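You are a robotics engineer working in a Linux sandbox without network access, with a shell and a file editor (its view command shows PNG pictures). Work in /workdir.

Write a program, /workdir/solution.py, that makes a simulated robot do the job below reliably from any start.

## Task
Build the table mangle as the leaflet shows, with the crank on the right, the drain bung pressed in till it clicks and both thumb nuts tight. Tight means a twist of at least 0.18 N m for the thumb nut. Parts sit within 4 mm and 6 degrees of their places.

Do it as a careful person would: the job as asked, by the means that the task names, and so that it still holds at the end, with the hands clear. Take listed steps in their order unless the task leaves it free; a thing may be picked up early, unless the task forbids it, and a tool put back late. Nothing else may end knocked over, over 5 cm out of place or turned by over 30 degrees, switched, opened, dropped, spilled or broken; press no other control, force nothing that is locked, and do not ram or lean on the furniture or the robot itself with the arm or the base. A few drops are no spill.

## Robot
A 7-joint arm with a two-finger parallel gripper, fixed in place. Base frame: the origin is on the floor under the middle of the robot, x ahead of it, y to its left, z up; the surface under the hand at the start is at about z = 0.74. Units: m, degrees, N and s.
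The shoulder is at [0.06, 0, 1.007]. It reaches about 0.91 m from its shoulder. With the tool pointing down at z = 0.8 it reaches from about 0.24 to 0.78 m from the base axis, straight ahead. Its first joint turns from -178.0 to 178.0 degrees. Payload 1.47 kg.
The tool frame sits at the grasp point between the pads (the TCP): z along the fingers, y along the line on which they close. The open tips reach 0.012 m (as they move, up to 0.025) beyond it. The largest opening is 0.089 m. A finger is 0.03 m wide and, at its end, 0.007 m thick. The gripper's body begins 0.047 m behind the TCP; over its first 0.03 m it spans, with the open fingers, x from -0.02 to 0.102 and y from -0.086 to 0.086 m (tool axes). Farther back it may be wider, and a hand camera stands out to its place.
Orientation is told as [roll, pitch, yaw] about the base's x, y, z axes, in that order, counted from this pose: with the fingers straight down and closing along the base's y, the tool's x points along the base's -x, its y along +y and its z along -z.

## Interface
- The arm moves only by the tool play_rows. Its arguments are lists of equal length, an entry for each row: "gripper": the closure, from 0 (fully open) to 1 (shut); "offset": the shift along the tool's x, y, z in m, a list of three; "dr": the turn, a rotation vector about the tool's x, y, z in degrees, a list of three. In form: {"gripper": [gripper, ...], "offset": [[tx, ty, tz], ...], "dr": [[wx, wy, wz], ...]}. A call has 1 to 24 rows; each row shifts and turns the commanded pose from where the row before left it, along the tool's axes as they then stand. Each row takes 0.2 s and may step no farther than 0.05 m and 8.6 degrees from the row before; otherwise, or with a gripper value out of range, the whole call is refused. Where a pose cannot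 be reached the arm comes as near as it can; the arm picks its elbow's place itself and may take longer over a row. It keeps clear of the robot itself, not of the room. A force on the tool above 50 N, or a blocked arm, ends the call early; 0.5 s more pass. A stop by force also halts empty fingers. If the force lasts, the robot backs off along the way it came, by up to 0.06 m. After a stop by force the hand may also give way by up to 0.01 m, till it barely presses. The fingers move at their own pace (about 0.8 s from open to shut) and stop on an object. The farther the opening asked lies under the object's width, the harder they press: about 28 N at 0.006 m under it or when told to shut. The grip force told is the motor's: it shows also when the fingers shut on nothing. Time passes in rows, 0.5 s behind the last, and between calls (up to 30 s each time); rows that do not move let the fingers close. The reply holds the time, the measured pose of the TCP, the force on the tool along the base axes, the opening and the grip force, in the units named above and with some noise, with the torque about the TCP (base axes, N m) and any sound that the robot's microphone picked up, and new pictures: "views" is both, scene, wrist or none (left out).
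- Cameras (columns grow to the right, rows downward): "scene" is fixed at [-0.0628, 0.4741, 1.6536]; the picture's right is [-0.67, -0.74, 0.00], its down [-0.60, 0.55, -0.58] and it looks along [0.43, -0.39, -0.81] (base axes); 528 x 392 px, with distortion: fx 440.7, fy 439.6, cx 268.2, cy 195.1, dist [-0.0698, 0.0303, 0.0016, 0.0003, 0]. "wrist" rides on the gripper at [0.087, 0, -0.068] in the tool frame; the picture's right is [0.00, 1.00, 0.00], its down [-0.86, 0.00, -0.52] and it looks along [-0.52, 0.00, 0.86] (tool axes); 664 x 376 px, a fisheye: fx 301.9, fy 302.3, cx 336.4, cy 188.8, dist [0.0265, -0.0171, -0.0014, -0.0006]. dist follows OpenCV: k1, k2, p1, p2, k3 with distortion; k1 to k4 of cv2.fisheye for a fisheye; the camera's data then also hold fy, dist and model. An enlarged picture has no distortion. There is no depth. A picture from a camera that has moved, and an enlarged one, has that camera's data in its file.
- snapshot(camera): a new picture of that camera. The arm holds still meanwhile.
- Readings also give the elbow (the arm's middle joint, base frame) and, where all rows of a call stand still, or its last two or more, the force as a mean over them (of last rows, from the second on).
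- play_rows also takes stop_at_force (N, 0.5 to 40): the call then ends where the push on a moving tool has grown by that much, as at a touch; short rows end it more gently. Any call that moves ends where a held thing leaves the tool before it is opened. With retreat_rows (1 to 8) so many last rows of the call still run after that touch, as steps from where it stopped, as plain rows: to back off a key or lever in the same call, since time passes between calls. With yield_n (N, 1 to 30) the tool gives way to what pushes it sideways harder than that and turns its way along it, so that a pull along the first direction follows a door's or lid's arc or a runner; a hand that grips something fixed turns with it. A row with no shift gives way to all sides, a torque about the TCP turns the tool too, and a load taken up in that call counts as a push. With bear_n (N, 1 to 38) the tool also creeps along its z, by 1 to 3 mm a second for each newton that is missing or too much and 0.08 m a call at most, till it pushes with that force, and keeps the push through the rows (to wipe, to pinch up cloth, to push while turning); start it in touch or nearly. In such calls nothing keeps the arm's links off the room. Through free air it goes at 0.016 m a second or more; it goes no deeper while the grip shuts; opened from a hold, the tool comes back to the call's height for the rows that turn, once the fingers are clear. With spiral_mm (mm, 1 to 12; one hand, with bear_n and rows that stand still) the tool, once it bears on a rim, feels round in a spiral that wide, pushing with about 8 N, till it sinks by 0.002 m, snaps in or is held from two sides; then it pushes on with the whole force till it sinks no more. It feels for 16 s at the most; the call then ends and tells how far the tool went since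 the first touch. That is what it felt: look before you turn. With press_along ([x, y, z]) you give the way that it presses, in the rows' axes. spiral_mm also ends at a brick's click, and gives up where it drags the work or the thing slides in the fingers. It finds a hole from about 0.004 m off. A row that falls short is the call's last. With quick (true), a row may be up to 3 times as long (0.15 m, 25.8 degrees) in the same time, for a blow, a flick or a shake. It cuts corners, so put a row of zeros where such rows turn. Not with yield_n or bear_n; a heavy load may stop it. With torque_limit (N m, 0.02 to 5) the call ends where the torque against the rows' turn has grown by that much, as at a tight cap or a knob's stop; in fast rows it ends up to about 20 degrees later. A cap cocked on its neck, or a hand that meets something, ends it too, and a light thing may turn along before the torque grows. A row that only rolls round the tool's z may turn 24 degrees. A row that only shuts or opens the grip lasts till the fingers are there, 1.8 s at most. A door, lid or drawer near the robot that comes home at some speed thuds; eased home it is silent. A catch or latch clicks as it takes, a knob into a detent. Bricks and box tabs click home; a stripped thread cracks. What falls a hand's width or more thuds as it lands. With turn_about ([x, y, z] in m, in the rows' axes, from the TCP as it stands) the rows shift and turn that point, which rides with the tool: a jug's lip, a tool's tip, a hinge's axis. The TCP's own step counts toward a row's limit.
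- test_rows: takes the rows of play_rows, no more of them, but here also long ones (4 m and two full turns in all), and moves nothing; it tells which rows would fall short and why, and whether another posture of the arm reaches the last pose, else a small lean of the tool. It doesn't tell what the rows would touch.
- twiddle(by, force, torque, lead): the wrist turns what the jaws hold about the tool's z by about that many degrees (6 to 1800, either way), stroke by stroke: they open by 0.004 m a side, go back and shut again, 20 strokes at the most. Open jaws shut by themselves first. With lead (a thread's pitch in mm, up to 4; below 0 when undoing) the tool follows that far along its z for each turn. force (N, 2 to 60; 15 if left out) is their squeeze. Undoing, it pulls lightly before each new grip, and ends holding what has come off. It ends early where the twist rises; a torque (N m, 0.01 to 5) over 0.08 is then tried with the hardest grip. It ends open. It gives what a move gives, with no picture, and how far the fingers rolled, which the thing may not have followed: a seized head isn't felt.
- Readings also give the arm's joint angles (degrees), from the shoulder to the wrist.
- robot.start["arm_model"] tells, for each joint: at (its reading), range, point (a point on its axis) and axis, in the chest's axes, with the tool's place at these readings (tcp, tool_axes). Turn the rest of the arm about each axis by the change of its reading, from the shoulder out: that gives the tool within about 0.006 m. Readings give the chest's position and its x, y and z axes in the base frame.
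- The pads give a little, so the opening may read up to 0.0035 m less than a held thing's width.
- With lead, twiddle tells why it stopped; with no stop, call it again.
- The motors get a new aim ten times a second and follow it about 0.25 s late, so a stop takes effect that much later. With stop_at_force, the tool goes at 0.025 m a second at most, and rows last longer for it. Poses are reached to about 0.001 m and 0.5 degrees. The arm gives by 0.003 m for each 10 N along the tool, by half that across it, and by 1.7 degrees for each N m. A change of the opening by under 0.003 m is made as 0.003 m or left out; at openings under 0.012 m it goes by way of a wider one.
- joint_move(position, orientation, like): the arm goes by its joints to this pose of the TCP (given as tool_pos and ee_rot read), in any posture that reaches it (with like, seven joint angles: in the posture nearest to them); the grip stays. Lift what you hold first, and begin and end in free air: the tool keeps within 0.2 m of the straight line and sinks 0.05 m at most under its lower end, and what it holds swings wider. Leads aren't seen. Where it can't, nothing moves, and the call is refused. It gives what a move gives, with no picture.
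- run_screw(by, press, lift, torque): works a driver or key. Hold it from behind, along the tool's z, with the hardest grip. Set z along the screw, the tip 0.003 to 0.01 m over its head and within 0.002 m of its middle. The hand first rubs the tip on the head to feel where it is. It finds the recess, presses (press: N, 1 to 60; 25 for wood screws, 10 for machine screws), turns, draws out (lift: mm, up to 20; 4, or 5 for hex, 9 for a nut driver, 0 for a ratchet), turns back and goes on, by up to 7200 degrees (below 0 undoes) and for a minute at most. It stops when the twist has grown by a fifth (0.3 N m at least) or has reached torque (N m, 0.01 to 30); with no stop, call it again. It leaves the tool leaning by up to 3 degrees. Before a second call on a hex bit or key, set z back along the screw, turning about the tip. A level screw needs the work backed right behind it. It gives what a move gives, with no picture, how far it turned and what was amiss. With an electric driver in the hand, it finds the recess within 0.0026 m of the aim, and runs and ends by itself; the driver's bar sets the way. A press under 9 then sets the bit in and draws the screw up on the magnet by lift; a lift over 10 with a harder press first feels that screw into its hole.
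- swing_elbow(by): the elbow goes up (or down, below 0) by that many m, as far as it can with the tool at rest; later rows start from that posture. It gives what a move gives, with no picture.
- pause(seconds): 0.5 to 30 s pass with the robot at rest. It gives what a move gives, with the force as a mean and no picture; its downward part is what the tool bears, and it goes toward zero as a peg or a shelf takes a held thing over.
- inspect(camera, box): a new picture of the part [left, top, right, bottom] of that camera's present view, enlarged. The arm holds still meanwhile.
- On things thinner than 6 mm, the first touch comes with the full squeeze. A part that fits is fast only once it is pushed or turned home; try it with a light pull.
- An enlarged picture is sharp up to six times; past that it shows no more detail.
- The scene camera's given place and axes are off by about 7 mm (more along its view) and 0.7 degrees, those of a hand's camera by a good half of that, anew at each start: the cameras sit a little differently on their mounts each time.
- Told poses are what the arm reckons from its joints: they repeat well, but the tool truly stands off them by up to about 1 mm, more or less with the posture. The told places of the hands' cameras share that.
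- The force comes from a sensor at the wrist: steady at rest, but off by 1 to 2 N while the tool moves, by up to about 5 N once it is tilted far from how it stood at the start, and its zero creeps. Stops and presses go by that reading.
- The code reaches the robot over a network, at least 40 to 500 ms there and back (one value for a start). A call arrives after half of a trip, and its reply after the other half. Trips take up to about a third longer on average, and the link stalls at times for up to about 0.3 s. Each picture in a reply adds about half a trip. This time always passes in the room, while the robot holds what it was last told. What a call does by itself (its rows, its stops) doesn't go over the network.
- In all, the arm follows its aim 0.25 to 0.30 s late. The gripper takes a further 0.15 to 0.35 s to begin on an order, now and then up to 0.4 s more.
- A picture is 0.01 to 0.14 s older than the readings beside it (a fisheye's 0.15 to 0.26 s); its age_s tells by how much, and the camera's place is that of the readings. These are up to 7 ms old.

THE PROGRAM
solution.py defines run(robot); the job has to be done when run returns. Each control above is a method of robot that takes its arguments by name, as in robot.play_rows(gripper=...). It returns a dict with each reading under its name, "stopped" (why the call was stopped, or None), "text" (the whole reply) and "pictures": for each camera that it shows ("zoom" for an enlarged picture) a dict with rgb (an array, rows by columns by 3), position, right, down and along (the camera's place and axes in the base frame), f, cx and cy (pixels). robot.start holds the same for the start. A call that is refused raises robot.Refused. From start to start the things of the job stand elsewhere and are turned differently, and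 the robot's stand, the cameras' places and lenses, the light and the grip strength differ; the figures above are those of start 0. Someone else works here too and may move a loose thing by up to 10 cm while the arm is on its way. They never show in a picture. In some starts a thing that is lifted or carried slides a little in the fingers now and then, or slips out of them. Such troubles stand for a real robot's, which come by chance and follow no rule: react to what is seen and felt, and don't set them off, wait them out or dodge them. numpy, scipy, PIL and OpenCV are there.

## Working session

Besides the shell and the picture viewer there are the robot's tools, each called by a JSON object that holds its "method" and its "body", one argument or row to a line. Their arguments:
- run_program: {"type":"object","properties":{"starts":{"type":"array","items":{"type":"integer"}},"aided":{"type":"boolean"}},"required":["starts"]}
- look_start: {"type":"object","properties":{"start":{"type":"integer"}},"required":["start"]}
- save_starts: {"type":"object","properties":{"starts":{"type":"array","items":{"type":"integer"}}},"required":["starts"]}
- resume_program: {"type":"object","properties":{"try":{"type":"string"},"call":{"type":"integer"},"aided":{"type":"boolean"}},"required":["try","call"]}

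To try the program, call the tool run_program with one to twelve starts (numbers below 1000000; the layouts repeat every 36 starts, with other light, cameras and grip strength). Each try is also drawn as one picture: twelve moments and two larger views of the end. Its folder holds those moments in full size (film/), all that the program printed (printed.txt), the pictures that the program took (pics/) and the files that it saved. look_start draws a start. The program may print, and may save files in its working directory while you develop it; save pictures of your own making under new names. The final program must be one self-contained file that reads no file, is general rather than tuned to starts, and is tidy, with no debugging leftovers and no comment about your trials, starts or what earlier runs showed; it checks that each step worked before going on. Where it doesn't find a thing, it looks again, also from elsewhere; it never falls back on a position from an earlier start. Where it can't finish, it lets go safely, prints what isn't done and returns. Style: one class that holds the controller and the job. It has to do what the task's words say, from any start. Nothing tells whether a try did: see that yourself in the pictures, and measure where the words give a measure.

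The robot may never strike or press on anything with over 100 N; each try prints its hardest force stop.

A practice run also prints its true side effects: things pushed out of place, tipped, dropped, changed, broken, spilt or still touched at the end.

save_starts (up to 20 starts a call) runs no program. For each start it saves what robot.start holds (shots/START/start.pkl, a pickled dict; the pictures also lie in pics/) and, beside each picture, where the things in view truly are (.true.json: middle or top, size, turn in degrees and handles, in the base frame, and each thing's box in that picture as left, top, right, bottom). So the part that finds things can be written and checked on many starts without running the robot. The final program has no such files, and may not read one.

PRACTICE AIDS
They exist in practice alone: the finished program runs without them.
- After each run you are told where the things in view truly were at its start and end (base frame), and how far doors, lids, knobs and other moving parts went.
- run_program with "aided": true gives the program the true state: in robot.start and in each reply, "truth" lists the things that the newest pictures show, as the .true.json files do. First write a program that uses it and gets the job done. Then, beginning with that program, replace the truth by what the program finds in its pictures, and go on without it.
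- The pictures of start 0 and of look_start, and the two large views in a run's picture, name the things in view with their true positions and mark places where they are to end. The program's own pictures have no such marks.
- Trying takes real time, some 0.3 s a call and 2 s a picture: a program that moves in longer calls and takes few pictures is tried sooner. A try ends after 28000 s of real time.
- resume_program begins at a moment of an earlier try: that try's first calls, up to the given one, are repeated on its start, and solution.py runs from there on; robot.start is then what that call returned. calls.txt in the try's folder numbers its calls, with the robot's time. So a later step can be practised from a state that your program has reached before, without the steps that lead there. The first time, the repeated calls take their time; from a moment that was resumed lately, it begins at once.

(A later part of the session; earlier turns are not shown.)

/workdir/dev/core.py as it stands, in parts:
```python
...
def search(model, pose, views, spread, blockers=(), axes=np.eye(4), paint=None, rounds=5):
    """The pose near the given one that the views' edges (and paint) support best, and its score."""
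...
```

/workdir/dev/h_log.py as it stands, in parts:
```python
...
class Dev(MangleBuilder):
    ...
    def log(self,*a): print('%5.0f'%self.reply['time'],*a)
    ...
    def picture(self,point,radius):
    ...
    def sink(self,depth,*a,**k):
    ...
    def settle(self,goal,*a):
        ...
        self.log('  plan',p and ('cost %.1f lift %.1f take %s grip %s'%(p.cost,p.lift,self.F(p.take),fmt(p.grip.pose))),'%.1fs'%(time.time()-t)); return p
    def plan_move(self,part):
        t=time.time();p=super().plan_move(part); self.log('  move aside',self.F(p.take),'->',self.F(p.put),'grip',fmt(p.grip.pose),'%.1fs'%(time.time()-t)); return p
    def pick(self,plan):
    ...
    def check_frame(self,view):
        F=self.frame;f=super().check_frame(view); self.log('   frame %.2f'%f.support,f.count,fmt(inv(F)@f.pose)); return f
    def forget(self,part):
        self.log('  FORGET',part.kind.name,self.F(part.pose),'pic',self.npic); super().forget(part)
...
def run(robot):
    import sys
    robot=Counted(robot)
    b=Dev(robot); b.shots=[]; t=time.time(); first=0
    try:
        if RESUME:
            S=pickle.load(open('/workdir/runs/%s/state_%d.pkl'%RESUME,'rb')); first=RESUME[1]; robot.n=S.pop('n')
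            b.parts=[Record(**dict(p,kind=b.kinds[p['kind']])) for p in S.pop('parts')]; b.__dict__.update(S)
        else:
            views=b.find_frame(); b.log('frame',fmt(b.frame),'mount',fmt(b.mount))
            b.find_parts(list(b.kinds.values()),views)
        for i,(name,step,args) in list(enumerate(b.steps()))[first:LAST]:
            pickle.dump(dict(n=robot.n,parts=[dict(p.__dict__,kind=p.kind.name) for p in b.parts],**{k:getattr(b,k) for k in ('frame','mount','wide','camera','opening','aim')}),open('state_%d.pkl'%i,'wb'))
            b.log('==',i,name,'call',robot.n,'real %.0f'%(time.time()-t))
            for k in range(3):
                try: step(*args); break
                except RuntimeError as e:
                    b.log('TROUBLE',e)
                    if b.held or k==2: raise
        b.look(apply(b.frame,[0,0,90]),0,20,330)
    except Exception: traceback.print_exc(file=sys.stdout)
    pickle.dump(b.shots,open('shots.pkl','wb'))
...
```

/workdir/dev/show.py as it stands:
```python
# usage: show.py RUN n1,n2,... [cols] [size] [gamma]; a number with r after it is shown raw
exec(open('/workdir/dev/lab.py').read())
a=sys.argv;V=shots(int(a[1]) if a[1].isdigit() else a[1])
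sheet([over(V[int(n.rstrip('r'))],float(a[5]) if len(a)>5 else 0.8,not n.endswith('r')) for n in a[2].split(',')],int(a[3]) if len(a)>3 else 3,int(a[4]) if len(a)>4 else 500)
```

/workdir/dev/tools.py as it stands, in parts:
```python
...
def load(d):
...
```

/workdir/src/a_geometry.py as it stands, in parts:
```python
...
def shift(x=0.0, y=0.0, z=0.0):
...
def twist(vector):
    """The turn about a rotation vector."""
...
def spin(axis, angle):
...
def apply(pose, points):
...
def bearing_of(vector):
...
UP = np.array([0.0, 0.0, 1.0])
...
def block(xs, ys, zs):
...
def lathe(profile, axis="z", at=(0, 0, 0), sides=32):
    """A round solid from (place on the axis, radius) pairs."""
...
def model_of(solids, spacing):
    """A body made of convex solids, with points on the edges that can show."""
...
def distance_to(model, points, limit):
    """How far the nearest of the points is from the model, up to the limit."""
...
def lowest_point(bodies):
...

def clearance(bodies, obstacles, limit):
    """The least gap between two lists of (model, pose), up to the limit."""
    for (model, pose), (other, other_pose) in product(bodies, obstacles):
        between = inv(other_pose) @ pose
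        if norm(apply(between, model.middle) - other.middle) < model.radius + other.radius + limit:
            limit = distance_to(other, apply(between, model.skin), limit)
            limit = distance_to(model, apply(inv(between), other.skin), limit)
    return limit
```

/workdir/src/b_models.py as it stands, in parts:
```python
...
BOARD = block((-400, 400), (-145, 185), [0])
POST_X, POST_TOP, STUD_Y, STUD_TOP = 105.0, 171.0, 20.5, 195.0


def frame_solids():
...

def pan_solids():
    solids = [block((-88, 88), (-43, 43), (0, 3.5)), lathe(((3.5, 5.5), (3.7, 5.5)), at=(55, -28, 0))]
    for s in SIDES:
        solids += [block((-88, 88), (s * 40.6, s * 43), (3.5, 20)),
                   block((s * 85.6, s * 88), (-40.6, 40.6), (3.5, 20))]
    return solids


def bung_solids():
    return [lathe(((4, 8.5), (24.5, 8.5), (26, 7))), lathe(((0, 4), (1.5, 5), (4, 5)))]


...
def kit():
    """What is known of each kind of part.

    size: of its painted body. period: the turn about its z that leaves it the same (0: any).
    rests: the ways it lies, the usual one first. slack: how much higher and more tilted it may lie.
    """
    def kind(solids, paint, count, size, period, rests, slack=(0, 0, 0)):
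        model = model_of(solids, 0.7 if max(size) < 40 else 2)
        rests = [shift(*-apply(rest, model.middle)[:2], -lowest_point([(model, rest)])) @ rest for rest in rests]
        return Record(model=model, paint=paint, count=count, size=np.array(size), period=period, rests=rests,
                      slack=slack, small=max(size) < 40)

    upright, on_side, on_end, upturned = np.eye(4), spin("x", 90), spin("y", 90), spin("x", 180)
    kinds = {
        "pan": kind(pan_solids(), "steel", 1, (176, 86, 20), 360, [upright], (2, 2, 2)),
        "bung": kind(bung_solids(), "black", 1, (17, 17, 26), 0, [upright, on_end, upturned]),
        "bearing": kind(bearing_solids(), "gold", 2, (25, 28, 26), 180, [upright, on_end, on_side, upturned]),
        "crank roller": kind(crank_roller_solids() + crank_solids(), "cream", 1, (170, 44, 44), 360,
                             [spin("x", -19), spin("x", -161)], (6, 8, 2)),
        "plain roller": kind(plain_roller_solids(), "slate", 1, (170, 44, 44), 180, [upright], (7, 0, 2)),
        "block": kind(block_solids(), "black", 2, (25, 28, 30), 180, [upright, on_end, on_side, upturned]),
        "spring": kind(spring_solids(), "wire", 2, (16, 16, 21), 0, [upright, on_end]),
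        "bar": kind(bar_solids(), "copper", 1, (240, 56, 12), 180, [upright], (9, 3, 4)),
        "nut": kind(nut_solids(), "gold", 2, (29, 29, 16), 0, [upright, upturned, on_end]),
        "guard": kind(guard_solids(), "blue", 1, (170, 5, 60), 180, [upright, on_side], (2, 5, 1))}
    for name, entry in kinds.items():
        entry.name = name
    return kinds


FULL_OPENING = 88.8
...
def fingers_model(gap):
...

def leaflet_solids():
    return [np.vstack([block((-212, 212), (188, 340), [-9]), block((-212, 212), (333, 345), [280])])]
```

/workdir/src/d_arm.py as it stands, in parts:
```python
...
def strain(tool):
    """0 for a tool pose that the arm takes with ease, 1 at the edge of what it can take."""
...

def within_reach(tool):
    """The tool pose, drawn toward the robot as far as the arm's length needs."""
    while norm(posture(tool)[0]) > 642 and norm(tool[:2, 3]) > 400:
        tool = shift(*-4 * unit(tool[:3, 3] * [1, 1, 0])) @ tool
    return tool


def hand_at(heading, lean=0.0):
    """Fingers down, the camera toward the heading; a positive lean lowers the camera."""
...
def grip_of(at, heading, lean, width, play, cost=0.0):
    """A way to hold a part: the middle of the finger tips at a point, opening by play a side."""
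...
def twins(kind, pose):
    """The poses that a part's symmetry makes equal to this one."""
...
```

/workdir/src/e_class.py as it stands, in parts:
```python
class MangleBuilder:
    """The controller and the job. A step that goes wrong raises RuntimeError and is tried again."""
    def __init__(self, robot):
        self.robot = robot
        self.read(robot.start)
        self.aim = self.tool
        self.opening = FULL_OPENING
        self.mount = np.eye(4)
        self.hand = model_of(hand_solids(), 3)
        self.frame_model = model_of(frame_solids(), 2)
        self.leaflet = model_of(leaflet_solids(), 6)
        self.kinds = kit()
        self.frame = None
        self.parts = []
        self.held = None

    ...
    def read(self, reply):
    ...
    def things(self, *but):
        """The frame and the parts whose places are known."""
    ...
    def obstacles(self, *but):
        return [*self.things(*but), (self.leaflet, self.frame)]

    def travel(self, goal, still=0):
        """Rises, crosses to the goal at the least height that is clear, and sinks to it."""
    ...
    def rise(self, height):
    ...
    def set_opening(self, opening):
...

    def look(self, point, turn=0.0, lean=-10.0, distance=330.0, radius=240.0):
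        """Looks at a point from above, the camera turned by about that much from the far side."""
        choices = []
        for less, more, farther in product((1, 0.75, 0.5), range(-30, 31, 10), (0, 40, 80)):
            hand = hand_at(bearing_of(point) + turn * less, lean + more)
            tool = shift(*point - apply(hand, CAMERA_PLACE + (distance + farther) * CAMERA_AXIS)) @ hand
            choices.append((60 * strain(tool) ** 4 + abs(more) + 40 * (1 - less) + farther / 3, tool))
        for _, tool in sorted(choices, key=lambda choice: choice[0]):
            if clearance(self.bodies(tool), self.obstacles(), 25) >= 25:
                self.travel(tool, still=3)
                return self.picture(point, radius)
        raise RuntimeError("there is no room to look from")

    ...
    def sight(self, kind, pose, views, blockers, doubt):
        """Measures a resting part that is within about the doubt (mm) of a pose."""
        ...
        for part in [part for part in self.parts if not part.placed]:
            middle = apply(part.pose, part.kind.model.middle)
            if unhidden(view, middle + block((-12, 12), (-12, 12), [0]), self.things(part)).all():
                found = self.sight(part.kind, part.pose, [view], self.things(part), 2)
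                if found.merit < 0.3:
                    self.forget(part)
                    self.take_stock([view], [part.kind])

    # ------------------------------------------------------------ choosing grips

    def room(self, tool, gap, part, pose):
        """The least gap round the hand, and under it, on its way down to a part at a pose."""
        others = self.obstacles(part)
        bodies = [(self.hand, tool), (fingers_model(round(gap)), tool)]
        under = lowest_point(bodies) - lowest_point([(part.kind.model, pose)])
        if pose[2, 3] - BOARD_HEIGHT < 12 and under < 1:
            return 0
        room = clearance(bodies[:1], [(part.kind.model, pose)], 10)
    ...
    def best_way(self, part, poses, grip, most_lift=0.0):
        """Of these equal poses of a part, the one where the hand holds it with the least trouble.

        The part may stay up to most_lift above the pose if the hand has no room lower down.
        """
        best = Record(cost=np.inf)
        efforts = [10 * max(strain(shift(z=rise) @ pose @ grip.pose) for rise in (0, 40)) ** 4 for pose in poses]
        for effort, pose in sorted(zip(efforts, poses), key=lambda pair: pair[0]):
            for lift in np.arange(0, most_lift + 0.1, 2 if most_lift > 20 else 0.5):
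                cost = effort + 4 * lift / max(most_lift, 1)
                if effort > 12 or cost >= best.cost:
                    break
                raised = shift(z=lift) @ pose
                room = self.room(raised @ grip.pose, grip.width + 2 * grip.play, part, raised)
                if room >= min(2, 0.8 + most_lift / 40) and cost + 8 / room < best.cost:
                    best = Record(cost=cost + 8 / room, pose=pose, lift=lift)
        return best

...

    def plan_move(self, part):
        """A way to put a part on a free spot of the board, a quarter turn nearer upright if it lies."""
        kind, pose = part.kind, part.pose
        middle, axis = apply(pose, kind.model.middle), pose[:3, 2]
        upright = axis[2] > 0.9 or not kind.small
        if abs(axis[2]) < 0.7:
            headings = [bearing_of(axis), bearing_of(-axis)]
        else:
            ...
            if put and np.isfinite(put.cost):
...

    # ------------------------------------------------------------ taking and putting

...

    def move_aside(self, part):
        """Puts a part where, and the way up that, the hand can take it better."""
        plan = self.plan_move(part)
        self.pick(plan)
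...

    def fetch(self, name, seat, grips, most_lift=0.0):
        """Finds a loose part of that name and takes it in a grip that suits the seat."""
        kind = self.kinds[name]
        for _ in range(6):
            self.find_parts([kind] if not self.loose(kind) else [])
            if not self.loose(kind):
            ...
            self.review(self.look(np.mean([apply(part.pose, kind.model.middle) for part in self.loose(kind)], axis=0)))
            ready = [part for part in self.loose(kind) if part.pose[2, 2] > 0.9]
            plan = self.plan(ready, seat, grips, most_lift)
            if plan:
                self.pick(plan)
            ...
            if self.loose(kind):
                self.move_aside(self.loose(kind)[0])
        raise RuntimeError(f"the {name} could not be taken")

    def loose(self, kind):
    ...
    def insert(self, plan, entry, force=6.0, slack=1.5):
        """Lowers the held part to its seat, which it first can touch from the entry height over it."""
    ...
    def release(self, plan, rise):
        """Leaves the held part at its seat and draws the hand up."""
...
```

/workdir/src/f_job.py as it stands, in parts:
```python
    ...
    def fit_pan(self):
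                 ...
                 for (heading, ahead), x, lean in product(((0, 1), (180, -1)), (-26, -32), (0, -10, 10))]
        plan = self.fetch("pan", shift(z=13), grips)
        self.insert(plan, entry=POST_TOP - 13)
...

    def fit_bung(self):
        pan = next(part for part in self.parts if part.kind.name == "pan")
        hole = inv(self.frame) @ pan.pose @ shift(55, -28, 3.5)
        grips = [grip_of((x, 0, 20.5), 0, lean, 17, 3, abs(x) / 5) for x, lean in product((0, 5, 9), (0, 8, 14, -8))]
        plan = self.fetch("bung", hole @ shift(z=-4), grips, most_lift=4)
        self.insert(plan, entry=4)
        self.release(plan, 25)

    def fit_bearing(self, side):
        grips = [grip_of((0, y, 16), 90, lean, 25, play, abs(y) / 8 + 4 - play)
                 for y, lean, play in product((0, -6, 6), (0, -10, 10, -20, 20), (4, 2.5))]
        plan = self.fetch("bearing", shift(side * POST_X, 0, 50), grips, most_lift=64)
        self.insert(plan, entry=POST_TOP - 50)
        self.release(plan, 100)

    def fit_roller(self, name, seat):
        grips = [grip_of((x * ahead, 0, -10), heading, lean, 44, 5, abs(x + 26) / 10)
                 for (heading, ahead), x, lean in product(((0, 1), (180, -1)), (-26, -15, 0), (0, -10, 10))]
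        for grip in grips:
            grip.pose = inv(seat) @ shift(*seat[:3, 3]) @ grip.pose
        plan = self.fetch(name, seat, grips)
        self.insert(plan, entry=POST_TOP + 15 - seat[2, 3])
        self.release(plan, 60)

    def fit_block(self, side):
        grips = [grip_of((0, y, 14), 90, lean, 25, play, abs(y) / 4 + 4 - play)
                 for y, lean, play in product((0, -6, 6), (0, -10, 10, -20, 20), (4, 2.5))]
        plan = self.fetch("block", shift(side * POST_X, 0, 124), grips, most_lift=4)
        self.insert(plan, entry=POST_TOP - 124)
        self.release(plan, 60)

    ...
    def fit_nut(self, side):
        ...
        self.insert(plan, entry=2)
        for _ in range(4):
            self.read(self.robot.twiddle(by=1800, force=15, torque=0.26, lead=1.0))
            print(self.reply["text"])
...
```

```bash
cd /workdir && python3 - <<'E'
import re
def sub(f,a,b,n=1):
    s=open(f).read(); assert s.count(a)>=1,(f,a); open(f,'w').write(s.replace(a,b) if n==0 else s.replace(a,b,n))
f='src/b_models.py'
sub(f,'''def pan_solids():
    solids = [block((-88, 88), (-43, 43), (0, 3.5)), lathe(((3.5, 5.5), (3.7, 5.5)), at=(55, -28, 0))]
''','''def drain_solids():
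    return [lathe(((3.5, 5.5), (3.7, 5.5)), at=(*DRAIN, 0))]


def pan_solids():
    solids = [block((-88, 88), (-43, 43), (0, 3.5)), *drain_solids()]
''')
sub(f,'POST_X, POST_TOP, STUD_Y, STUD_TOP = 105.0, 171.0, 20.5, 195.0\n','POST_X, POST_TOP, STUD_Y, STUD_TOP = 105.0, 171.0, 20.5, 195.0\nDRAIN = (55.0, -28.0)\n')
sub(f,'lathe(((4, 8.5), (24.5, 8.5), (26, 7))), lathe(((0, 4), (1.5, 5), (4, 5)))','lathe(((4, 8.5), (24, 8.5), (26, 7))), lathe(((0, 2.5), (1, 4), (2.5, 4.8), (4, 5)))')
sub(f,'''    rests: the ways it lies, the usual one first. slack: how much higher and more tilted it may lie.
''','''    rests: the ways it lies, the usual one first. slack: how much higher and more tilted it may lie.
    flip: a half turn that leaves it looking nearly the same. mark: what then tells its ends apart.
''')
sub(f,'slack=slack, small=max(size) < 40)','slack=slack, small=max(size) < 40, flip=None)')
sub(f,'''        entry.name = name
''','''        entry.name = name
    kinds["pan"].flip, kinds["pan"].mark = spin("z", 180), model_of(drain_solids(), 0.7)
    kinds["bung"].flip, kinds["bung"].mark = shift(z=28) @ upturned, kinds["bung"].model
''')
sub(f,'''def leaflet_solids():
    return [np.vstack([block((-212, 212), (188, 340), [-9]), block((-212, 212), (333, 345), [280])])]
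''','''def neighbour_solids():
    """The leaflet behind the board and the basket at its left end."""
    return [np.vstack([block((-212, 212), (188, 340), [-9]), block((-212, 212), (333, 345), [280])]),
            block((-680, -418), (-190, 230), (-9, 85))]
''')
f='src/d_arm.py'
sub(f,'''def within_reach(tool):''','''def effort(tool):
    """The cost of working at a tool pose; the fingers have to close on a level line."""
    return 10 * max(strain(tool), strain(shift(z=40) @ tool)) ** 4 if abs(tool[2, 1]) < 0.22 else np.inf


def within_reach(tool):''')
open(f,'a').write('''

def moving_grips(kind, pose):
    """Grips for setting a resting part down elsewhere, each with the rest it then has.

    The leaning ones (tips) turn it by a quarter turn toward upright on the way.
    """
    middle, axis = apply(pose, kind.model.middle), pose[:3, 2]
    if abs(axis[2]) < 0.7:
        headings = [bearing_of(axis), bearing_of(-axis)]
    else:
        headings = bearing_of(pose[:3, 0]) + np.arange(0, 360, 90 if kind.period else 30)
    grips = []
    for heading, (lean, turn) in product(headings, ((0, 0), (15, 0), (-15, 0), (35, -90), (-55, 90))):
        hand = hand_at(heading, lean)
        quarter = twist(-turn * hand[:3, 1])
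        rest = resting(kind.model, quarter @ pose)
        width = np.ptp(apply(inv(hand) @ pose, np.vstack(kind.model.corners))[:, 1])
        stands = kind.small and (kind.name != "bung" or rest[2, 2] < 0.9)
        if width > FULL_OPENING - 2 or turn and not (stands and rest[2, 2] > axis[2] + 0.5):
            continue
        for back, up in product((0, 3, 6) if turn else (0,), (-4, -1, 2)):
            grip = grip_of(middle + up * UP + back * quarter[2, :3], heading, lean, width, 3, (back + up) / 3)
            grip.pose, grip.rest, grip.tips = inv(pose) @ grip.pose, rest, bool(turn)
            if lowest_point([(fingers_model(round(width)), rest @ grip.pose)]) > 1:
                grips.append(grip)
    return sorted(grips, key=lambda grip: grip.cost)
''')
sub('src/a_geometry.py','''def clearance(bodies''','''def resting(model, pose):
    """The pose shifted so that the model lies on z = 0 with its middle over the origin."""
    return shift(*-apply(pose, model.middle)[:2], -lowest_point([(model, pose)])) @ pose


def clearance(bodies''')
sub('src/b_models.py','''        rests = [shift(*-apply(rest, model.middle)[:2], -lowest_point([(model, rest)])) @ rest for rest in rests]
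''','''        rests = [resting(model, rest) for rest in rests]
''')
f='src/e_class.py'
sub(f,'self.leaflet = model_of(leaflet_solids(), 6)','self.neighbours = model_of(neighbour_solids(), 6)')
sub(f,'(self.leaflet, self.frame)','(self.neighbours, self.frame)')
sub(f,'''        efforts = [10 * max(strain(shift(z=rise) @ pose @ grip.pose) for rise in (0, 40)) ** 4 for pose in poses]
        for effort, pose in sorted(zip(efforts, poses), key=lambda pair: pair[0]):
''','''        for toil, pose in sorted(((effort(pose @ grip.pose), pose) for pose in poses), key=lambda pair: pair[0]):
''')
sub(f,'''                cost = effort + 4 * lift / max(most_lift, 1)
                if effort > 12 or cost >= best.cost:
''','''                cost = toil + 4 * lift / max(most_lift, 1)
                if toil > 12 or cost + 0.9 >= best.cost:
''')
s=open(f).read()
i,j=s.index('    def plan_move'),s.index('    # ------------------------------------------------------------ taking and putting')
s=s[:i]+'''    def free_spots(self, part):
        """Spots of the board with room for a part, the handiest first."""
        middle, reach = apply(part.pose, part.kind.model.middle), part.kind.model.radius + 30
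        spots = [spot for spot in apply(self.frame, block(range(-360, 361, 30), range(-115, 151, 30), [0]))
                 if all(distance_to(model, apply(inv(pose), [spot + 5 * UP]), reach) >= reach
                        for model, pose in self.obstacles(part))]
        return sorted(spots, key=lambda spot: norm(spot - middle) + abs(norm(spot[:2]) - 480))

    def plan_move(self, part, grips):
        """A way to put a part where one of the grips can take it, or one that tips it toward upright."""
        kind, spots = part.kind, self.free_spots(part)[:30]
        ways = [(grip.cost - 30 * grip.tips + self.best_way(part, [part.pose], grip).cost, grip)
                for grip in moving_grips(kind, part.pose)]
        for _, grip in sorted((way for way in ways if way[0] < np.inf), key=lambda way: way[0])[:4]:
            onward = [(twin @ other.pose, other) for other in grips for twin in twins(kind, np.eye(4))]
            onward = [(pose, other) for pose, other in onward if abs((grip.rest @ pose)[2, 1]) < 0.1
                      and lowest_point([(self.hand, grip.rest @ pose),
                                        (fingers_model(round(other.width)), grip.rest @ pose)]) > 1][:2]
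            onward = onward or [(other.pose, other) for other in moving_grips(kind, grip.rest) if other.tips][:4]
            puts = [(effort(put @ grip.pose) + effort(put @ pose) + rank / 20, put, pose, other)
                    for rank, spot in enumerate(spots) for turn in range(0, 360, 20)
                    for put in [shift(*spot) @ spin("z", turn) @ grip.rest] for pose, other in onward]
            for cost, put, pose, other in sorted(puts, key=lambda put: put[0])[:300]:
                if (cost < 12 and self.room(put @ pose, other.width + 2 * other.play + 10, part, put) > 4
                        and self.room(put @ grip.pose, grip.width + 12, part, put) > 4):
                    return Record(part=part, grip=grip, take=part.pose, put=put)
        raise RuntimeError(f"the hand has no room to take the {kind.name}")

'''+s[j:]
open(f,'w').write(s)
sub(f,'''    def move_aside(self, part):
        """Puts a part where, and the way up that, the hand can take it better."""
        plan = self.plan_move(part)''','''    def move_aside(self, part, grips):
        """Puts a part where, and the way up that, one of the grips can take it better."""
        plan = self.plan_move(part, grips)''')
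sub(f,'''            ready = [part for part in self.loose(kind) if part.pose[2, 2] > 0.9]
            plan = self.plan(ready, seat, grips, most_lift)
''','''            if kind.flip is not None and self.loose(kind):
                self.tell_ends(self.loose(kind)[0])
            plan = self.plan(self.loose(kind), seat, grips, most_lift)
''')
sub(f,'self.move_aside(self.loose(kind)[0])','self.move_aside(self.loose(kind)[0], grips)')
sub(f,'''    # ------------------------------------------------------------ choosing grips
''','''    def tell_ends(self, part):
        """Looks at a part's side from near, and turns its pose end for end if its mark says so."""
        kind = part.kind
        middle = apply(part.pose, kind.model.middle)
        turn = (bearing_of(part.pose[:3, 2]) - bearing_of(middle)) % 180 - 90 if abs(part.pose[2, 2]) < 0.7 else 0
        view = self.look(middle, turn, -10, 200 + kind.model.radius, kind.model.radius + 25, insist=True)
        blockers, guesses = self.things(part), []
        for pose in (part.pose, part.pose @ kind.flip):
            pose = self.sight(kind, pose, [view], blockers, 4).pose
            guesses.append((search(kind.mark, pose, [view], (1, 1, 0, 0, 0, 0), blockers)[1], pose))
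        self.guesses = guesses
        part.pose = max(guesses, key=lambda guess: guess[0])[1]

    # ------------------------------------------------------------ choosing grips
''')
sub(f,'distance=330.0, radius=240.0):','distance=330.0, radius=240.0, insist=False):')
sub(f,'product((1, 0.75, 0.5), range','product((1,) if insist else (1, 0.75, 0.5), range')
f='src/f_job.py'
sub(f,'plan = self.fetch("pan", shift(z=13), grips)','plan = self.fetch("pan", shift(z=13.5), grips)')
E
cat > dev/t5.py <<'E'
exec(open('/workdir/dev/lab.py').read())
class R: start=pickle.load(open('/workdir/shots/0/start.pkl','rb'))
b=MangleBuilder(R); S=pickle.load(open('/workdir/runs/013_start0/state_1.pkl','rb'))
b.parts=[Record(**dict(p,kind=b.kinds[p['kind']])) for p in S.pop('parts')]; b.__dict__.update(S)
bung=b.loose(b.kinds['bung'])[0]
for lean in (20,25,30,35):
  for x in (5,6.5,8):
    print('lean',lean,'x',x)
    for z in (10,12,14,16,18):
        g=grip_of((x,0,z),0,lean,17,2.5)
        lie=b.frame@shift(-150,-120)@spin('z',180)@b.kinds['bung'].rests[1]
        under=max(lowest_point([(b.hand,t@g.pose),(fingers_model(22),t@g.pose)])-749 for t in twins(bung.kind,lie) if abs((t@g.pose)[2,1])<.1)
        out=[]
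        for h in range(95,150,5):
            P=b.frame@shift(*DRAIN,13)@spin('z',h)
            out.append('%4.1f'%b.room(P@g.pose,22,bung,P+0)) if 0 else out.append('%4.1f'%clearance([(b.hand,P@g.pose),(fingers_model(22),P@g.pose)],b.obstacles(bung),10))
        print('   z',z,'under %.1f'%under,' '.join(out))
E
python3 dev/t5.py
```

```text
lean 20 x 5
   z 10 under -5.1 -7.5 -5.3 -3.0 -0.9 -1.1 -1.4 -2.4 -2.8 -3.3 -3.1 -3.0
   z 12 under -5.1 -7.4 -5.4 -2.9 -0.8 -1.1 -2.1 -2.4 -3.4 -3.3 -3.1 -3.0
   z 14 under -5.1 -7.5 -5.4 -3.0 -0.9 -1.4 -1.9 -2.3 -2.4 -2.8 -3.1 -3.0
   z 16 under -5.1 -7.5 -5.3 -3.0 -0.9  0.2  0.0 -0.7 -0.9 -1.4 -1.8 -1.8
   z 18 under -5.1 -7.4 -5.4 -2.9 -0.8  1.4  1.2  0.9  0.3  0.3 -0.1 -0.7
lean 20 x 6.5
   z 10 under -3.6 -7.6 -5.4 -2.8 -0.9 -1.2 -0.7 -1.3 -2.1 -2.5 -3.1 -3.0
   z 12 under -3.6 -7.7 -5.5 -2.9 -0.5 -1.2 -0.7 -2.0 -2.1 -3.2 -3.1 -3.0
   z 14 under -3.6 -7.7 -5.5 -2.9 -0.9 -0.8 -1.4 -1.8 -2.1 -2.3 -2.7 -3.0
   z 16 under -3.6 -7.6 -5.4 -2.8 -0.9  0.4  0.5  0.1 -0.7 -0.9 -1.4 -1.8
   z 18 under -3.6 -7.7 -5.5 -2.9 -0.5  0.9  1.5  1.2  1.0  0.3  0.3 -0.3
lean 20 x 8
   z 10 under -2.1 -7.8 -5.4 -2.6 -0.5 -0.0 -1.2 -0.6 -1.2 -1.9 -2.4 -3.0
   z 12 under -2.1 -7.8 -5.4 -3.0 -0.5 -0.0 -1.2 -0.6 -1.8 -1.9 -3.0 -3.0
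   z 14 under -2.1 -7.8 -5.4 -3.0 -0.5  0.1 -0.8 -1.2 -1.8 -1.9 -2.2 -2.7
   z 16 under -2.1 -7.8 -5.4 -2.6 -0.5  0.9  0.6  0.6  0.1 -0.7 -0.9 -1.3
   z 18 under -2.1 -7.8 -5.4 -3.0 -0.5  0.9  2.2  1.5  1.1  1.0  0.3  0.3
lean 25 x 5
   z 10 under -0.0 -7.6 -4.9 -2.2 -1.1 -0.9 -1.0 -2.2 -2.3 -3.3 -3.1 -3.0
   z 12 under -0.0 -7.6 -4.9 -2.2 -1.1 -0.9 -1.8 -2.4 -3.1 -3.3 -3.1 -3.0
   z 14 under -0.0 -7.6 -4.9 -2.2 -0.3 -0.2 -0.8 -1.4 -1.9 -1.9 -2.5 -3.0
   z 16 under -0.0 -7.6 -4.9 -2.2 -0.2  0.8  0.5  0.1 -0.1 -0.7 -1.3 -1.8
   z 18 under -0.0 -7.6 -4.9 -2.2 -0.2  1.3  2.0  1.3  0.8  0.8  0.0 -0.5
lean 25 x 6.5
   z 10 under 1.5 -8.0 -4.6 -2.5 -0.5 -0.8 -0.6 -0.9 -2.1 -2.1 -3.1 -3.0
   z 12 under 1.5 -8.0 -4.6 -2.5 -0.5 -0.8 -0.6 -1.7 -2.1 -2.9 -3.1 -3.0
   z 14 under 1.5 -8.0 -4.6 -2.5 -0.5  0.2 -0.2 -0.7 -1.3 -1.9 -1.9 -2.4
   z 16 under 1.5 -8.0 -4.6 -2.5 -0.5  1.5  0.8  0.6  0.1 -0.1 -0.8 -1.3
   z 18 under 1.5 -8.0 -4.6 -2.5 -0.5  2.0  2.1  1.9  1.2  0.8  0.8 -0.2
lean 25 x 8
   z 10 under 3.0 -7.8 -4.8 -2.4 -0.4  0.2 -0.7 -1.0 -0.7 -1.9 -1.9 -3.0
   z 12 under 3.0 -7.8 -4.8 -2.4  0.1  0.5 -0.5 -1.0 -1.6 -1.9 -2.7 -3.0
   z 14 under 3.0 -7.8 -4.8 -2.4 -0.4  0.3  0.4 -0.1 -0.7 -1.3 -1.8 -1.8
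   z 16 under 3.0 -7.8 -4.8 -2.4 -0.4  2.0  1.4  0.9  0.6  0.1 -0.1 -0.9
   z 18 under 3.0 -7.8 -4.8 -2.4  0.1  2.6  2.8  2.1  1.9  1.2  0.8  0.5
lean 30 x 5
   z 10 under 0.6 -7.5 -4.9 -2.2 -0.9 -0.9 -1.0 -1.8 -2.1 -3.0 -3.1 -3.0
   z 12 under 0.6 -7.5 -4.9 -2.2 -0.4 -0.5 -1.5 -2.1 -2.2 -2.8 -3.1 -3.0
   z 14 under 0.6 -7.5 -4.9 -2.2  0.0  0.2  0.3 -0.4 -1.1 -1.8 -1.8 -2.4
   z 16 under 0.6 -7.5 -4.9 -2.2  0.0  1.8  0.8  0.8  0.6 -0.5 -0.8 -1.5
   z 18 under 0.6 -7.5 -4.9 -2.2  0.0  2.8  2.3  1.8  1.1  1.0  0.1 -0.2
lean 30 x 6.5
   z 10 under 2.1 -8.0 -4.6 -2.4 -0.9 -0.9 -1.2 -0.9 -1.7 -1.9 -2.8 -3.0
   z 12 under 2.1 -8.0 -4.6 -2.4  0.5 -0.2 -0.4 -1.4 -2.1 -2.1 -2.7 -3.0
   z 14 under 2.1 -8.0 -4.6 -2.4  0.5  0.8  0.6  0.4 -0.3 -1.1 -1.7 -1.8
   z 16 under 2.1 -8.0 -4.6 -2.4  0.5  2.1  1.8  0.9  0.8  0.5 -0.6 -0.7
   z 18 under 2.1 -8.0 -4.6 -2.4  0.5  3.5  2.8  2.5  1.7  1.0  0.8 -0.1
lean 30 x 8
   z 10 under 3.6 -7.1 -4.8 -2.1 -0.9 -0.9 -0.9 -1.1 -0.9 -1.6 -1.8 -2.6
   z 12 under 3.6 -7.1 -4.8 -2.1  1.0  0.6  0.1 -0.4 -1.3 -1.9 -1.9 -2.6
   z 14 under 3.6 -7.1 -4.8 -2.1  1.0  1.6  0.8  0.9  0.4 -0.3 -1.1 -1.7
   z 16 under 3.6 -7.1 -4.8 -2.1  1.0  2.9  2.3  1.7  0.9  0.8  0.4 -0.7
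   z 18 under 3.6 -7.1 -4.8 -2.1  1.0  4.6  3.4  2.8  2.5  1.6  0.9  0.5
lean 35 x 5
   z 10 under 1.3 -7.9 -4.9 -2.0 -1.7 -1.7 -1.7 -1.7 -2.1 -2.6 -3.1 -3.9
   z 12 under 1.3 -7.9 -4.9 -2.0 -0.0 -0.0 -0.3 -1.1 -1.8 -1.9 -2.6 -3.0
   z 14 under 1.3 -7.9 -4.9 -2.0  1.6  1.1  0.6  0.0 -0.5 -1.0 -1.8 -2.0
   z 16 under 1.3 -7.9 -4.9 -2.0  1.9  2.3  1.5  0.9  0.8 -0.2 -0.2 -1.3
   z 18 under 1.3 -7.9 -4.9 -2.0  1.9  3.5  2.9  2.0  1.6  1.0  0.2  0.1
lean 35 x 6.5
   z 10 under 2.8 -7.7 -4.6 -1.7 -1.7 -1.7 -1.7 -1.7 -1.7 -1.9 -2.5 -5.1
   z 12 under 2.8 -7.7 -4.6 -1.6 -0.0 -0.0 -0.0 -0.2 -1.0 -1.8 -1.8 -3.9
   z 14 under 2.8 -7.7 -4.6 -1.6  2.0  2.0  1.1  0.9  0.1 -0.5 -1.0 -2.8
   z 16 under 2.8 -7.7 -4.6 -1.6  2.4  3.1  2.3  1.5  1.0  0.7 -0.2 -1.7
   z 18 under 2.8 -7.7 -4.6 -1.6  2.4  3.9  3.5  2.8  2.0  1.5  0.8 -0.5
lean 35 x 8
   z 10 under 4.3 -7.5 -4.8 -1.7 -1.7 -1.7 -1.7 -1.7 -1.7 -1.7 -1.8 -6.0
   z 12 under 4.3 -7.5 -4.8 -1.2 -0.0 -0.0 -0.0 -0.0 -0.1 -0.9 -1.7 -5.2
   z 14 under 4.3 -7.5 -4.8 -1.2  2.0  2.0  1.9  1.0  1.0  0.1 -0.5 -4.0
   z 16 under 4.3 -7.5 -4.8 -1.2  2.9  4.0  3.0  2.5  1.5  1.0  0.6 -2.9
   z 18 under 4.3 -7.5 -4.8 -1.2  2.9  5.2  3.8  3.5  2.6  1.8  1.4 -1.7
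```

```bash
cd /workdir && cat > dev/ed.py <<'E'
def sub(f,a,b,n=1):
    f='/workdir/'+f; s=open(f).read(); assert s.count(a)>=1,(f,a); open(f,'w').write(s.replace(a,b) if n==0 else s.replace(a,b,n))
def cut(f,a,b,new):
    """replace from the start of a up to the start of b"""
    f='/workdir/'+f; s=open(f).read(); i=s.index(a); j=s.index(b,i+1) if b else len(s); open(f,'w').write(s[:i]+new+s[j:])
A,B,C,D,E,F,H='src/a_geometry.py','src/b_models.py','src/c_vision.py','src/d_arm.py','src/e_class.py','src/f_job.py','dev/h_log.py'
E
python3 - <<'X'
exec(open('/workdir/dev/ed.py').read())
cut(F,'    def fit_bung','    def fit_bearing','''    def fit_bung(self):
        """The bung topples easily, so a steeply leaning hand takes it as it lies and sets it in."""
        pan = next(part for part in self.parts if part.kind.name == "pan")
        view = self.look(apply(pan.pose, [0, 0, 10]), 0, -25, 290, 120)
        self.check_frame(view)
        pan.pose = self.sight(pan.kind, pan.pose, [view], self.things(pan), 2).pose
        seat = inv(self.frame) @ pan.pose @ shift(*DRAIN, -0.5)
        plan = self.fetch("bung", seat, [grip_of((7, 0, 13.5), 0, 33, 17, 2.5)], most_lift=3)
        self.insert(plan, entry=4, slack=2.5)
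        self.release(plan, 25)
        self.picture(apply(plan.part.pose, [0, 0, 13]), 40)
        pushes = []
        for lean in (15, 25):
            push = grip_of((0, 0, 26), 0, lean, 0, 0)
            push.pose = push.pose @ shift(x=-15)
            way = self.best_way(plan.part, twins(plan.part.kind, plan.part.pose), push)
            if way.cost < np.inf:
                pushes.append((way.cost + push.cost, way.pose @ push.pose))
        goal = min(pushes, key=lambda push: push[0])[1]
        self.set_opening(0)
        self.travel(shift(z=20) @ goal, still=2)
        self.picture(apply(plan.part.pose, [0, 0, 13]), 40)
        self.settle(shift(z=7) @ goal)
        for force in (4, 10, 20, 38):
            self.sink(self.tool[2, 3] - goal[2, 3] + 14, force, pace=1)
            print(force, self.tool[2, 3] - goal[2, 3])
        self.rise(30)
        self.picture(apply(plan.part.pose, [0, 0, 13]), 40)

''')
sub(H,"def plan_move(self,part):","def plan_move(self,part,grips):")
sub(H,"super().plan_move(part)","super().plan_move(part,grips)")
sub(H,"    def forget(","""    def tell_ends(self,part):
        super().tell_ends(part); self.log('  ends pic',self.npic,[(round(a,2),self.F(p)) for a,p in self.guesses])
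    def forget(""")
sub(H,"for k in range(3):","for k in range(2):")
sub(H,"k==2","k==1")
sub(E,"""        for _ in range(6):
            self.find_parts""","""        for _ in range(4):
            self.find_parts""")
X
dev/build.sh h_log.py
```

```text
1333 solution.py
```

{"method": "run_program", "body": {
  "starts": [0]
}}

```text
start 0: the program ran to its end; ended at 298 s after 153 calls; force stops 0; side effects: wr frame is still touched; picture: runs/014_start0/film.png
truly, at the start (base frame, m): drip pan middle [0.33, 0.32, 0.759], turned -90.0 degrees; crank roller middle [0.319, -0.222, 0.771], turned 0.0 degrees; plain roller middle [0.45, 0.3, 0.776], turned -7.0 degrees; bronze bearing middle [0.425, -0.15, 0.762], turned -90.0 degrees; pressure block middle [0.522, -0.268, 0.765], turned 176.0 degrees; pressure spring middle [0.516, -0.139, 0.76], turned 144.0 degrees; bronze bearing middle [0.435, -0.227, 0.762], turned 41.0 degrees; pressure block middle [0.397, -0.294, 0.765], turned 174.0 degrees; pressure spring middle [0.385, -0.229, 0.76], turned 107.0 degrees; top bar middle [0.53, 0.305, 0.763], turned -90.0 degrees; splash guard middle [0.565, -0.24, 0.779], turned -90.0 degrees; thumb nut middle [0.514, -0.201, 0.757], turned 12.0 degrees; thumb nut middle [0.495, -0.33, 0.757], turned -90.0 degrees; drain bung middle [0.3, 0.092, 0.757], turned 50.0 degrees; mangle leaflet middle [0.675, 0.03, 0.883], turned -90.0 degrees; mangle frame middle [0.414, 0.03, 0.846], turned -90.0 degrees
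truly, at the end (base frame, m): drip pan middle [0.41, 0.03, 0.773], turned -90.0 degrees; crank roller middle [0.319, -0.222, 0.77], turned 0.0 degrees; plain roller middle [0.45, 0.3, 0.776], turned -1.0 degrees; bronze bearing middle [0.425, -0.15, 0.762], turned -90.0 degrees; pressure block middle [0.522, -0.268, 0.765], turned 176.0 degrees; pressure spring middle [0.516, -0.139, 0.76], turned 144.0 degrees; bronze bearing middle [0.41, 0.135, 0.812], turned 89.0 degrees; pressure block middle [0.397, -0.294, 0.765], turned 174.0 degrees; pressure spring middle [0.385, -0.229, 0.76], turned 107.0 degrees; top bar middle [0.53, 0.305, 0.763], turned -90.0 degrees; splash guard middle [0.565, -0.24, 0.779], turned -90.0 degrees; thumb nut middle [0.514, -0.201, 0.757], turned 12.0 degrees; thumb nut middle [0.495, -0.33, 0.757], turned -90.0 degrees; drain bung middle [0.382, -0.025, 0.776], turned 42.0 degrees; mangle frame middle [0.414, 0.03, 0.846], turned -90.0 degrees; mangle board middle [0.43, 0.03, 0.751], turned -90.0 degrees
.0]
  182    sink 4.9 left 0.0 F [-0.6 -0.4  2.9] [54.4 -27.8 16.1 | 0.1 -0.7 120.1]
  201    sink 21.0 left 16.3 F [-0.3 -0.1  0.9] 
4 2.3236936127021863
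  202    sink 16.3 left 16.2 F [-0.7  0.   1.8] 
10 2.2236936127021636
  205    ROBOT heard: snap
  205    sink 16.2 left 15.1 F [-1.1 -0.1  1.7] 
20 1.1236936127022545
  209    sink 15.1 left 15.0 F [-2.1  0.1  4.3] 
38 1.0236936127022318
  210 == 2 the left bearing call 108 real 289
  215   plan cost 6.1 lift 64.0 take [256.7 25.9 0.4 | 0.0 0.0 -48.8] grip [-0.0 0.0 40.8 | 127.3 127.3 0.0] 4.9s
  225    settle [-0.8  0.2  0.4] 2
  226    sink 13.6 left 0.0 F [ 0.2  0.3 -0.1] 
  230   picked pic 26 moved [0.1 -0.6 0.5 | 0.0 0.0 -0.1] gap 25.2 F [-0.3  0.5 -1.2] J [-12, 8, -19, 134, 4, 38, 14]
  234    hold pic 27 0.88 555 [ 0.7  0.3 -0.4] [0.1 0.4 0.1]
  234    frame 0.80 243 [-0.8 1.2 -0.1 | 0.0 0.0 0.1]
  244    settle [ 0.1 -0.6  0.3] 9
  247    sink 59.7 left 0.0 F [ 0.8 -0.4 -0.5] [-105.7 0.5 114.2 | 0.1 0.4 -0.2]
  252 == 3 the right bearing call 129 real 364
  255   plan cost 6.2 lift 64.0 take [180.5 14.3 0.5 | 0.0 0.0 -0.1] grip [-0.0 0.0 40.8 | 127.3 127.3 0.0] 3.6s
  267    settle [ 0.6  0.5 -0.4] 5
  268    sink 14.4 left 4.0 F [-0.5 -1.8 -0.9] 
  270   FORGET bearing [180.3 14.0 1.0 | 0.0 0.0 -0.1] pic 29
  270 TROUBLE the fingers met something at the bearing
  281   stock False ['bearing[180.6 14.2 0.1 | -0.0 -0.0 -179.7]'] missing [] 1.0s
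  284   plan cost 6.2 lift 64.0 take [180.6 14.2 0.1 | 0.0 0.0 0.3] grip [-0.0 0.0 40.8 | 127.3 127.3 0.0] 3.7s
  296    settle [-0.2  0.7 -0.1] 5
  297    sink 14.1 left 10.1 F [ 0.1 -1.2 -0.4] 
  298   FORGET bearing [180.3 13.8 0.7 | 0.0 0.0 -0.2] pic 34
  298 TROUBLE the fingers met something at the bearing
Traceback (most recent call last):
  File "solution.py", line 1326, in run
    try: step(*args); break
         ~~~~^^^^^^^
  File "solution.py", line 1199, in fit_bearing
    plan = self.fetch("bearing", shift(side * POST_X, 0, 50), grips, most_lift=64)
  File "solution.py", line 1127, in fetch
    self.pick(plan)
    ~~~~~~~~~^^^^^^
  File "solution.py", line 1291, in pick
    super().pick(plan); self.log('  picked pic',self.npic,'moved',fmt(inv(plan.take)@plan.part.pose),'gap %.1f'%self.gap,'F',self.force,'J',[round(j) for j in self.reply['joint angles']])
    ~~~~~~~~~~~~^^^^^^
  File "solution.py", line 1050, in pick
    raise RuntimeError(f"the fingers met something at the {kind.name}")
RuntimeError: the fingers met something at the bearing
```

```bash
cd /workdir && head -32 runs/014_start0/printed.txt | cut -c1-220; python3 dev/show.py 14 14,18,19,20,21,23,27,29,34 3 500 0.6
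```

```text
   23 frame [411.2 29.0 749.0 | 0.0 0.0 -90.0] mount [3.0 -0.0 -1.3 | -0.5 -0.1 0.6]
   36   stock False 14 missing [] 18.9s
   36 == 0 the drip pan call 18 real 55
   62   ends pic 10 [(np.float64(0.05), '[-290.4 -80.0 -0.7 | 0.5 0.3 -179.9]'), (np.float64(0.86), '[-290.4 -80.0 -0.7 | 0.1 -0.4 0.1]')]
   62   plan cost 2.9 lift 0.0 take [-290.4 -80.0 -0.7 | 0.1 -0.4 0.1] grip [26.0 -0.0 19.5 | 0.0 180.0 0.0] 0.3s
   68    sink 17.1 left 0.0 F [0.3 0.1 0.2] 
   72   picked pic 11 moved [0.5 -0.2 0.2 | -0.3 0.4 -0.1] gap 85.9 F [ 0.  -0.2 -1.5] J [35, 5, 12, 143, -2, 32, -42]
   76    hold pic 12 0.88 623 [-0.9  0.3 -0.4] [-0.2 -0.1 -0. ]
   76    frame 0.00 0 [0.0 0.0 0.0 | 0.0 0.0 0.0]
   95    sink 163.5 left 2.8 F [-0.1  0.1 -0.9] [-0.0 -0.7 13.9 | -0.2 0.1 -0.0]
   98 == 1 the drain bung call 42 real 132
  103    frame 0.90 606 [0.0 -0.0 -0.2 | 0.0 0.0 -0.0]
  108   ends pic 15 [(np.float64(0.64), '[-52.9 -101.3 8.9 | 105.8 35.8 -105.8]'), (np.float64(0.44), '[-76.7 -119.5 8.7 | -29.3 86.5 29.3]')]
  108   plan None 0.0s
  108   move aside [-52.9 -101.3 8.9 | 105.8 35.8 -105.8] -> [-102.4 121.1 8.5 | -13.7 89.2 13.7] grip [-21.0 -0.0 13.0 | -0.0 90.0 0.0] 0.8s
  119    sink 16.8 left 0.0 F [ 0.3  0.  -0.1] 
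  122   picked pic 16 moved [-0.5 -0.2 -0.2 | -0.0 0.0 0.0] gap 16.8 F [ 0.5  0.  -0.2] J [-1, -27, 27, 170, 21, 36, 59]
  131    hold pic 17 0.58 243 [-2.7  0.6  1.1] [ 0.  -3.3  0. ]
  142    sink 9.0 left 3.7 F [-0.1  0.3  0.7] [-102.0 121.7 8.7 | -13.8 89.2 13.3]
  154   ends pic 19 [(np.float64(0.59), '[-103.1 121.1 8.9 | -13.7 89.2 13.7]'), (np.float64(0.31), '[-78.1 128.9 8.8 | 117.8 18.2 -117.8]')]
  154   plan cost 18.3 lift 2.5 take [-103.1 121.1 8.9 | -117.9 -18.1 -117.9] grip [20.6 0.0 34.4 | 172.6 0.0 -51.1] 1.3s
  165    sink 18.0 left 0.0 F [ 0.2  1.1 -0.4] 
  168   picked pic 20 moved [0.1 0.1 0.4 | -0.2 -0.0 -0.0] gap 16.8 F [ 0.   1.3 -0.1] J [-13, 37, 5, 104, 48, 78, -143]
  173    hold pic 21 0.70 206 [0.7 0.4 0.4] [ 0.4 -0.  -0.2]
  173    frame 0.80 44 [0.5 -1.2 -0.1 | 0.0 0.0 0.0]
  182    sink 4.9 left 0.0 F [-0.6 -0.4  2.9] [54.4 -27.8 16.1 | 0.1 -0.7 120.1]
  201    sink 21.0 left 16.3 F [-0.3 -0.1  0.9] 
4 2.3236936127021863
  202    sink 16.3 left 16.2 F [-0.7  0.   1.8] 
10 2.2236936127021636
  205    ROBOT heard: snap
  205    sink 16.2 left 15.1 F [-1.1 -0.1  1.7] 
```

View /tmp/a.png

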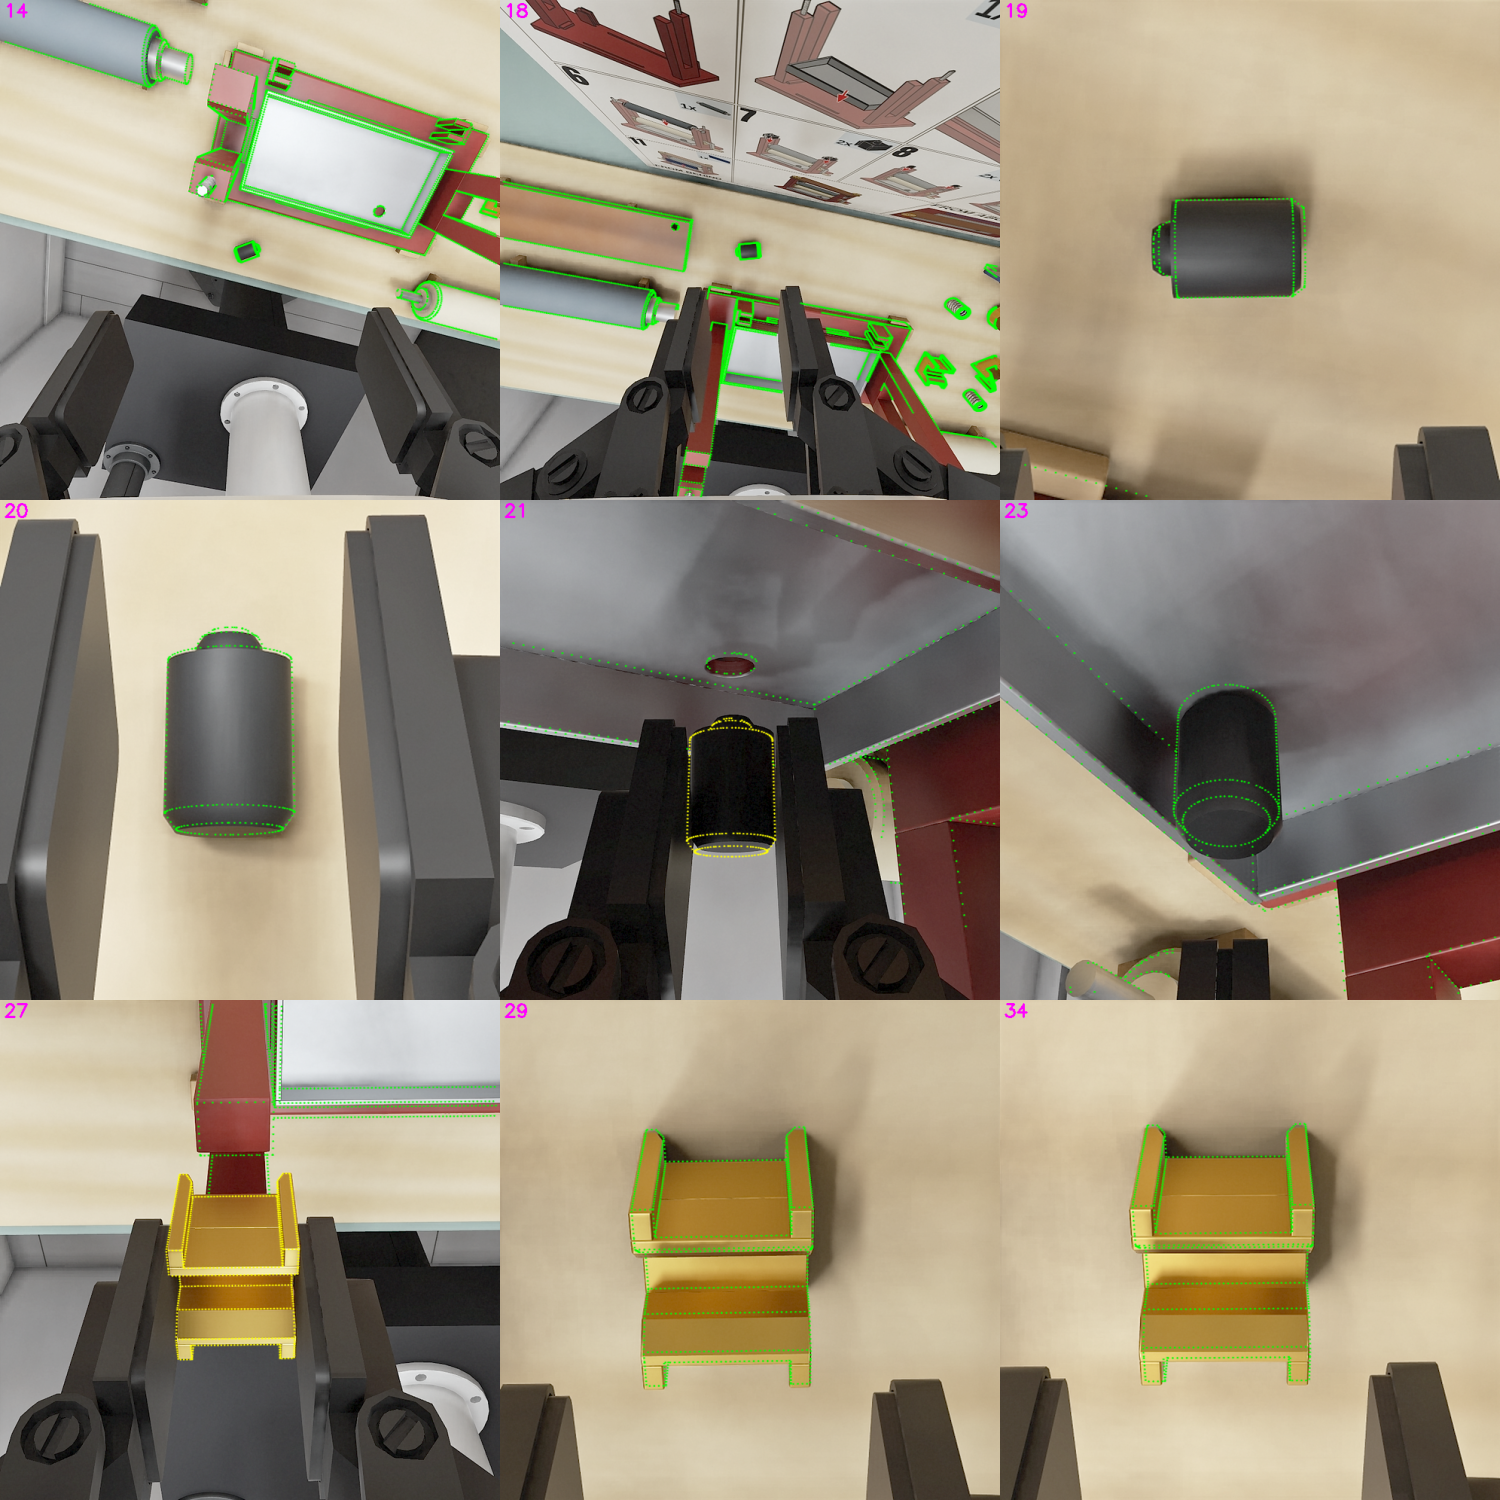

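```bash
cd /workdir && ls runs/014_start0/film; python3 - <<'E'
import cv2,glob
f=sorted(glob.glob('/workdir/runs/014_start0/film/*'))
for x in f[-4:]:
    if x.endswith('png'): print(x,cv2.imread(x).shape)
E
```

```text
00_0s.png
01_19s.png
02_59s.png
03_71s.png
04_91s.png
05_114s.png
06_135s.png
07_160s.png
08_194s.png
09_224s.png
10_264s.png
11_298s.png
/workdir/runs/014_start0/film/08_194s.png (400, 640, 3)
/workdir/runs/014_start0/film/09_224s.png (400, 640, 3)
/workdir/runs/014_start0/film/10_264s.png (400, 640, 3)
/workdir/runs/014_start0/film/11_298s.png (400, 640, 3)
```

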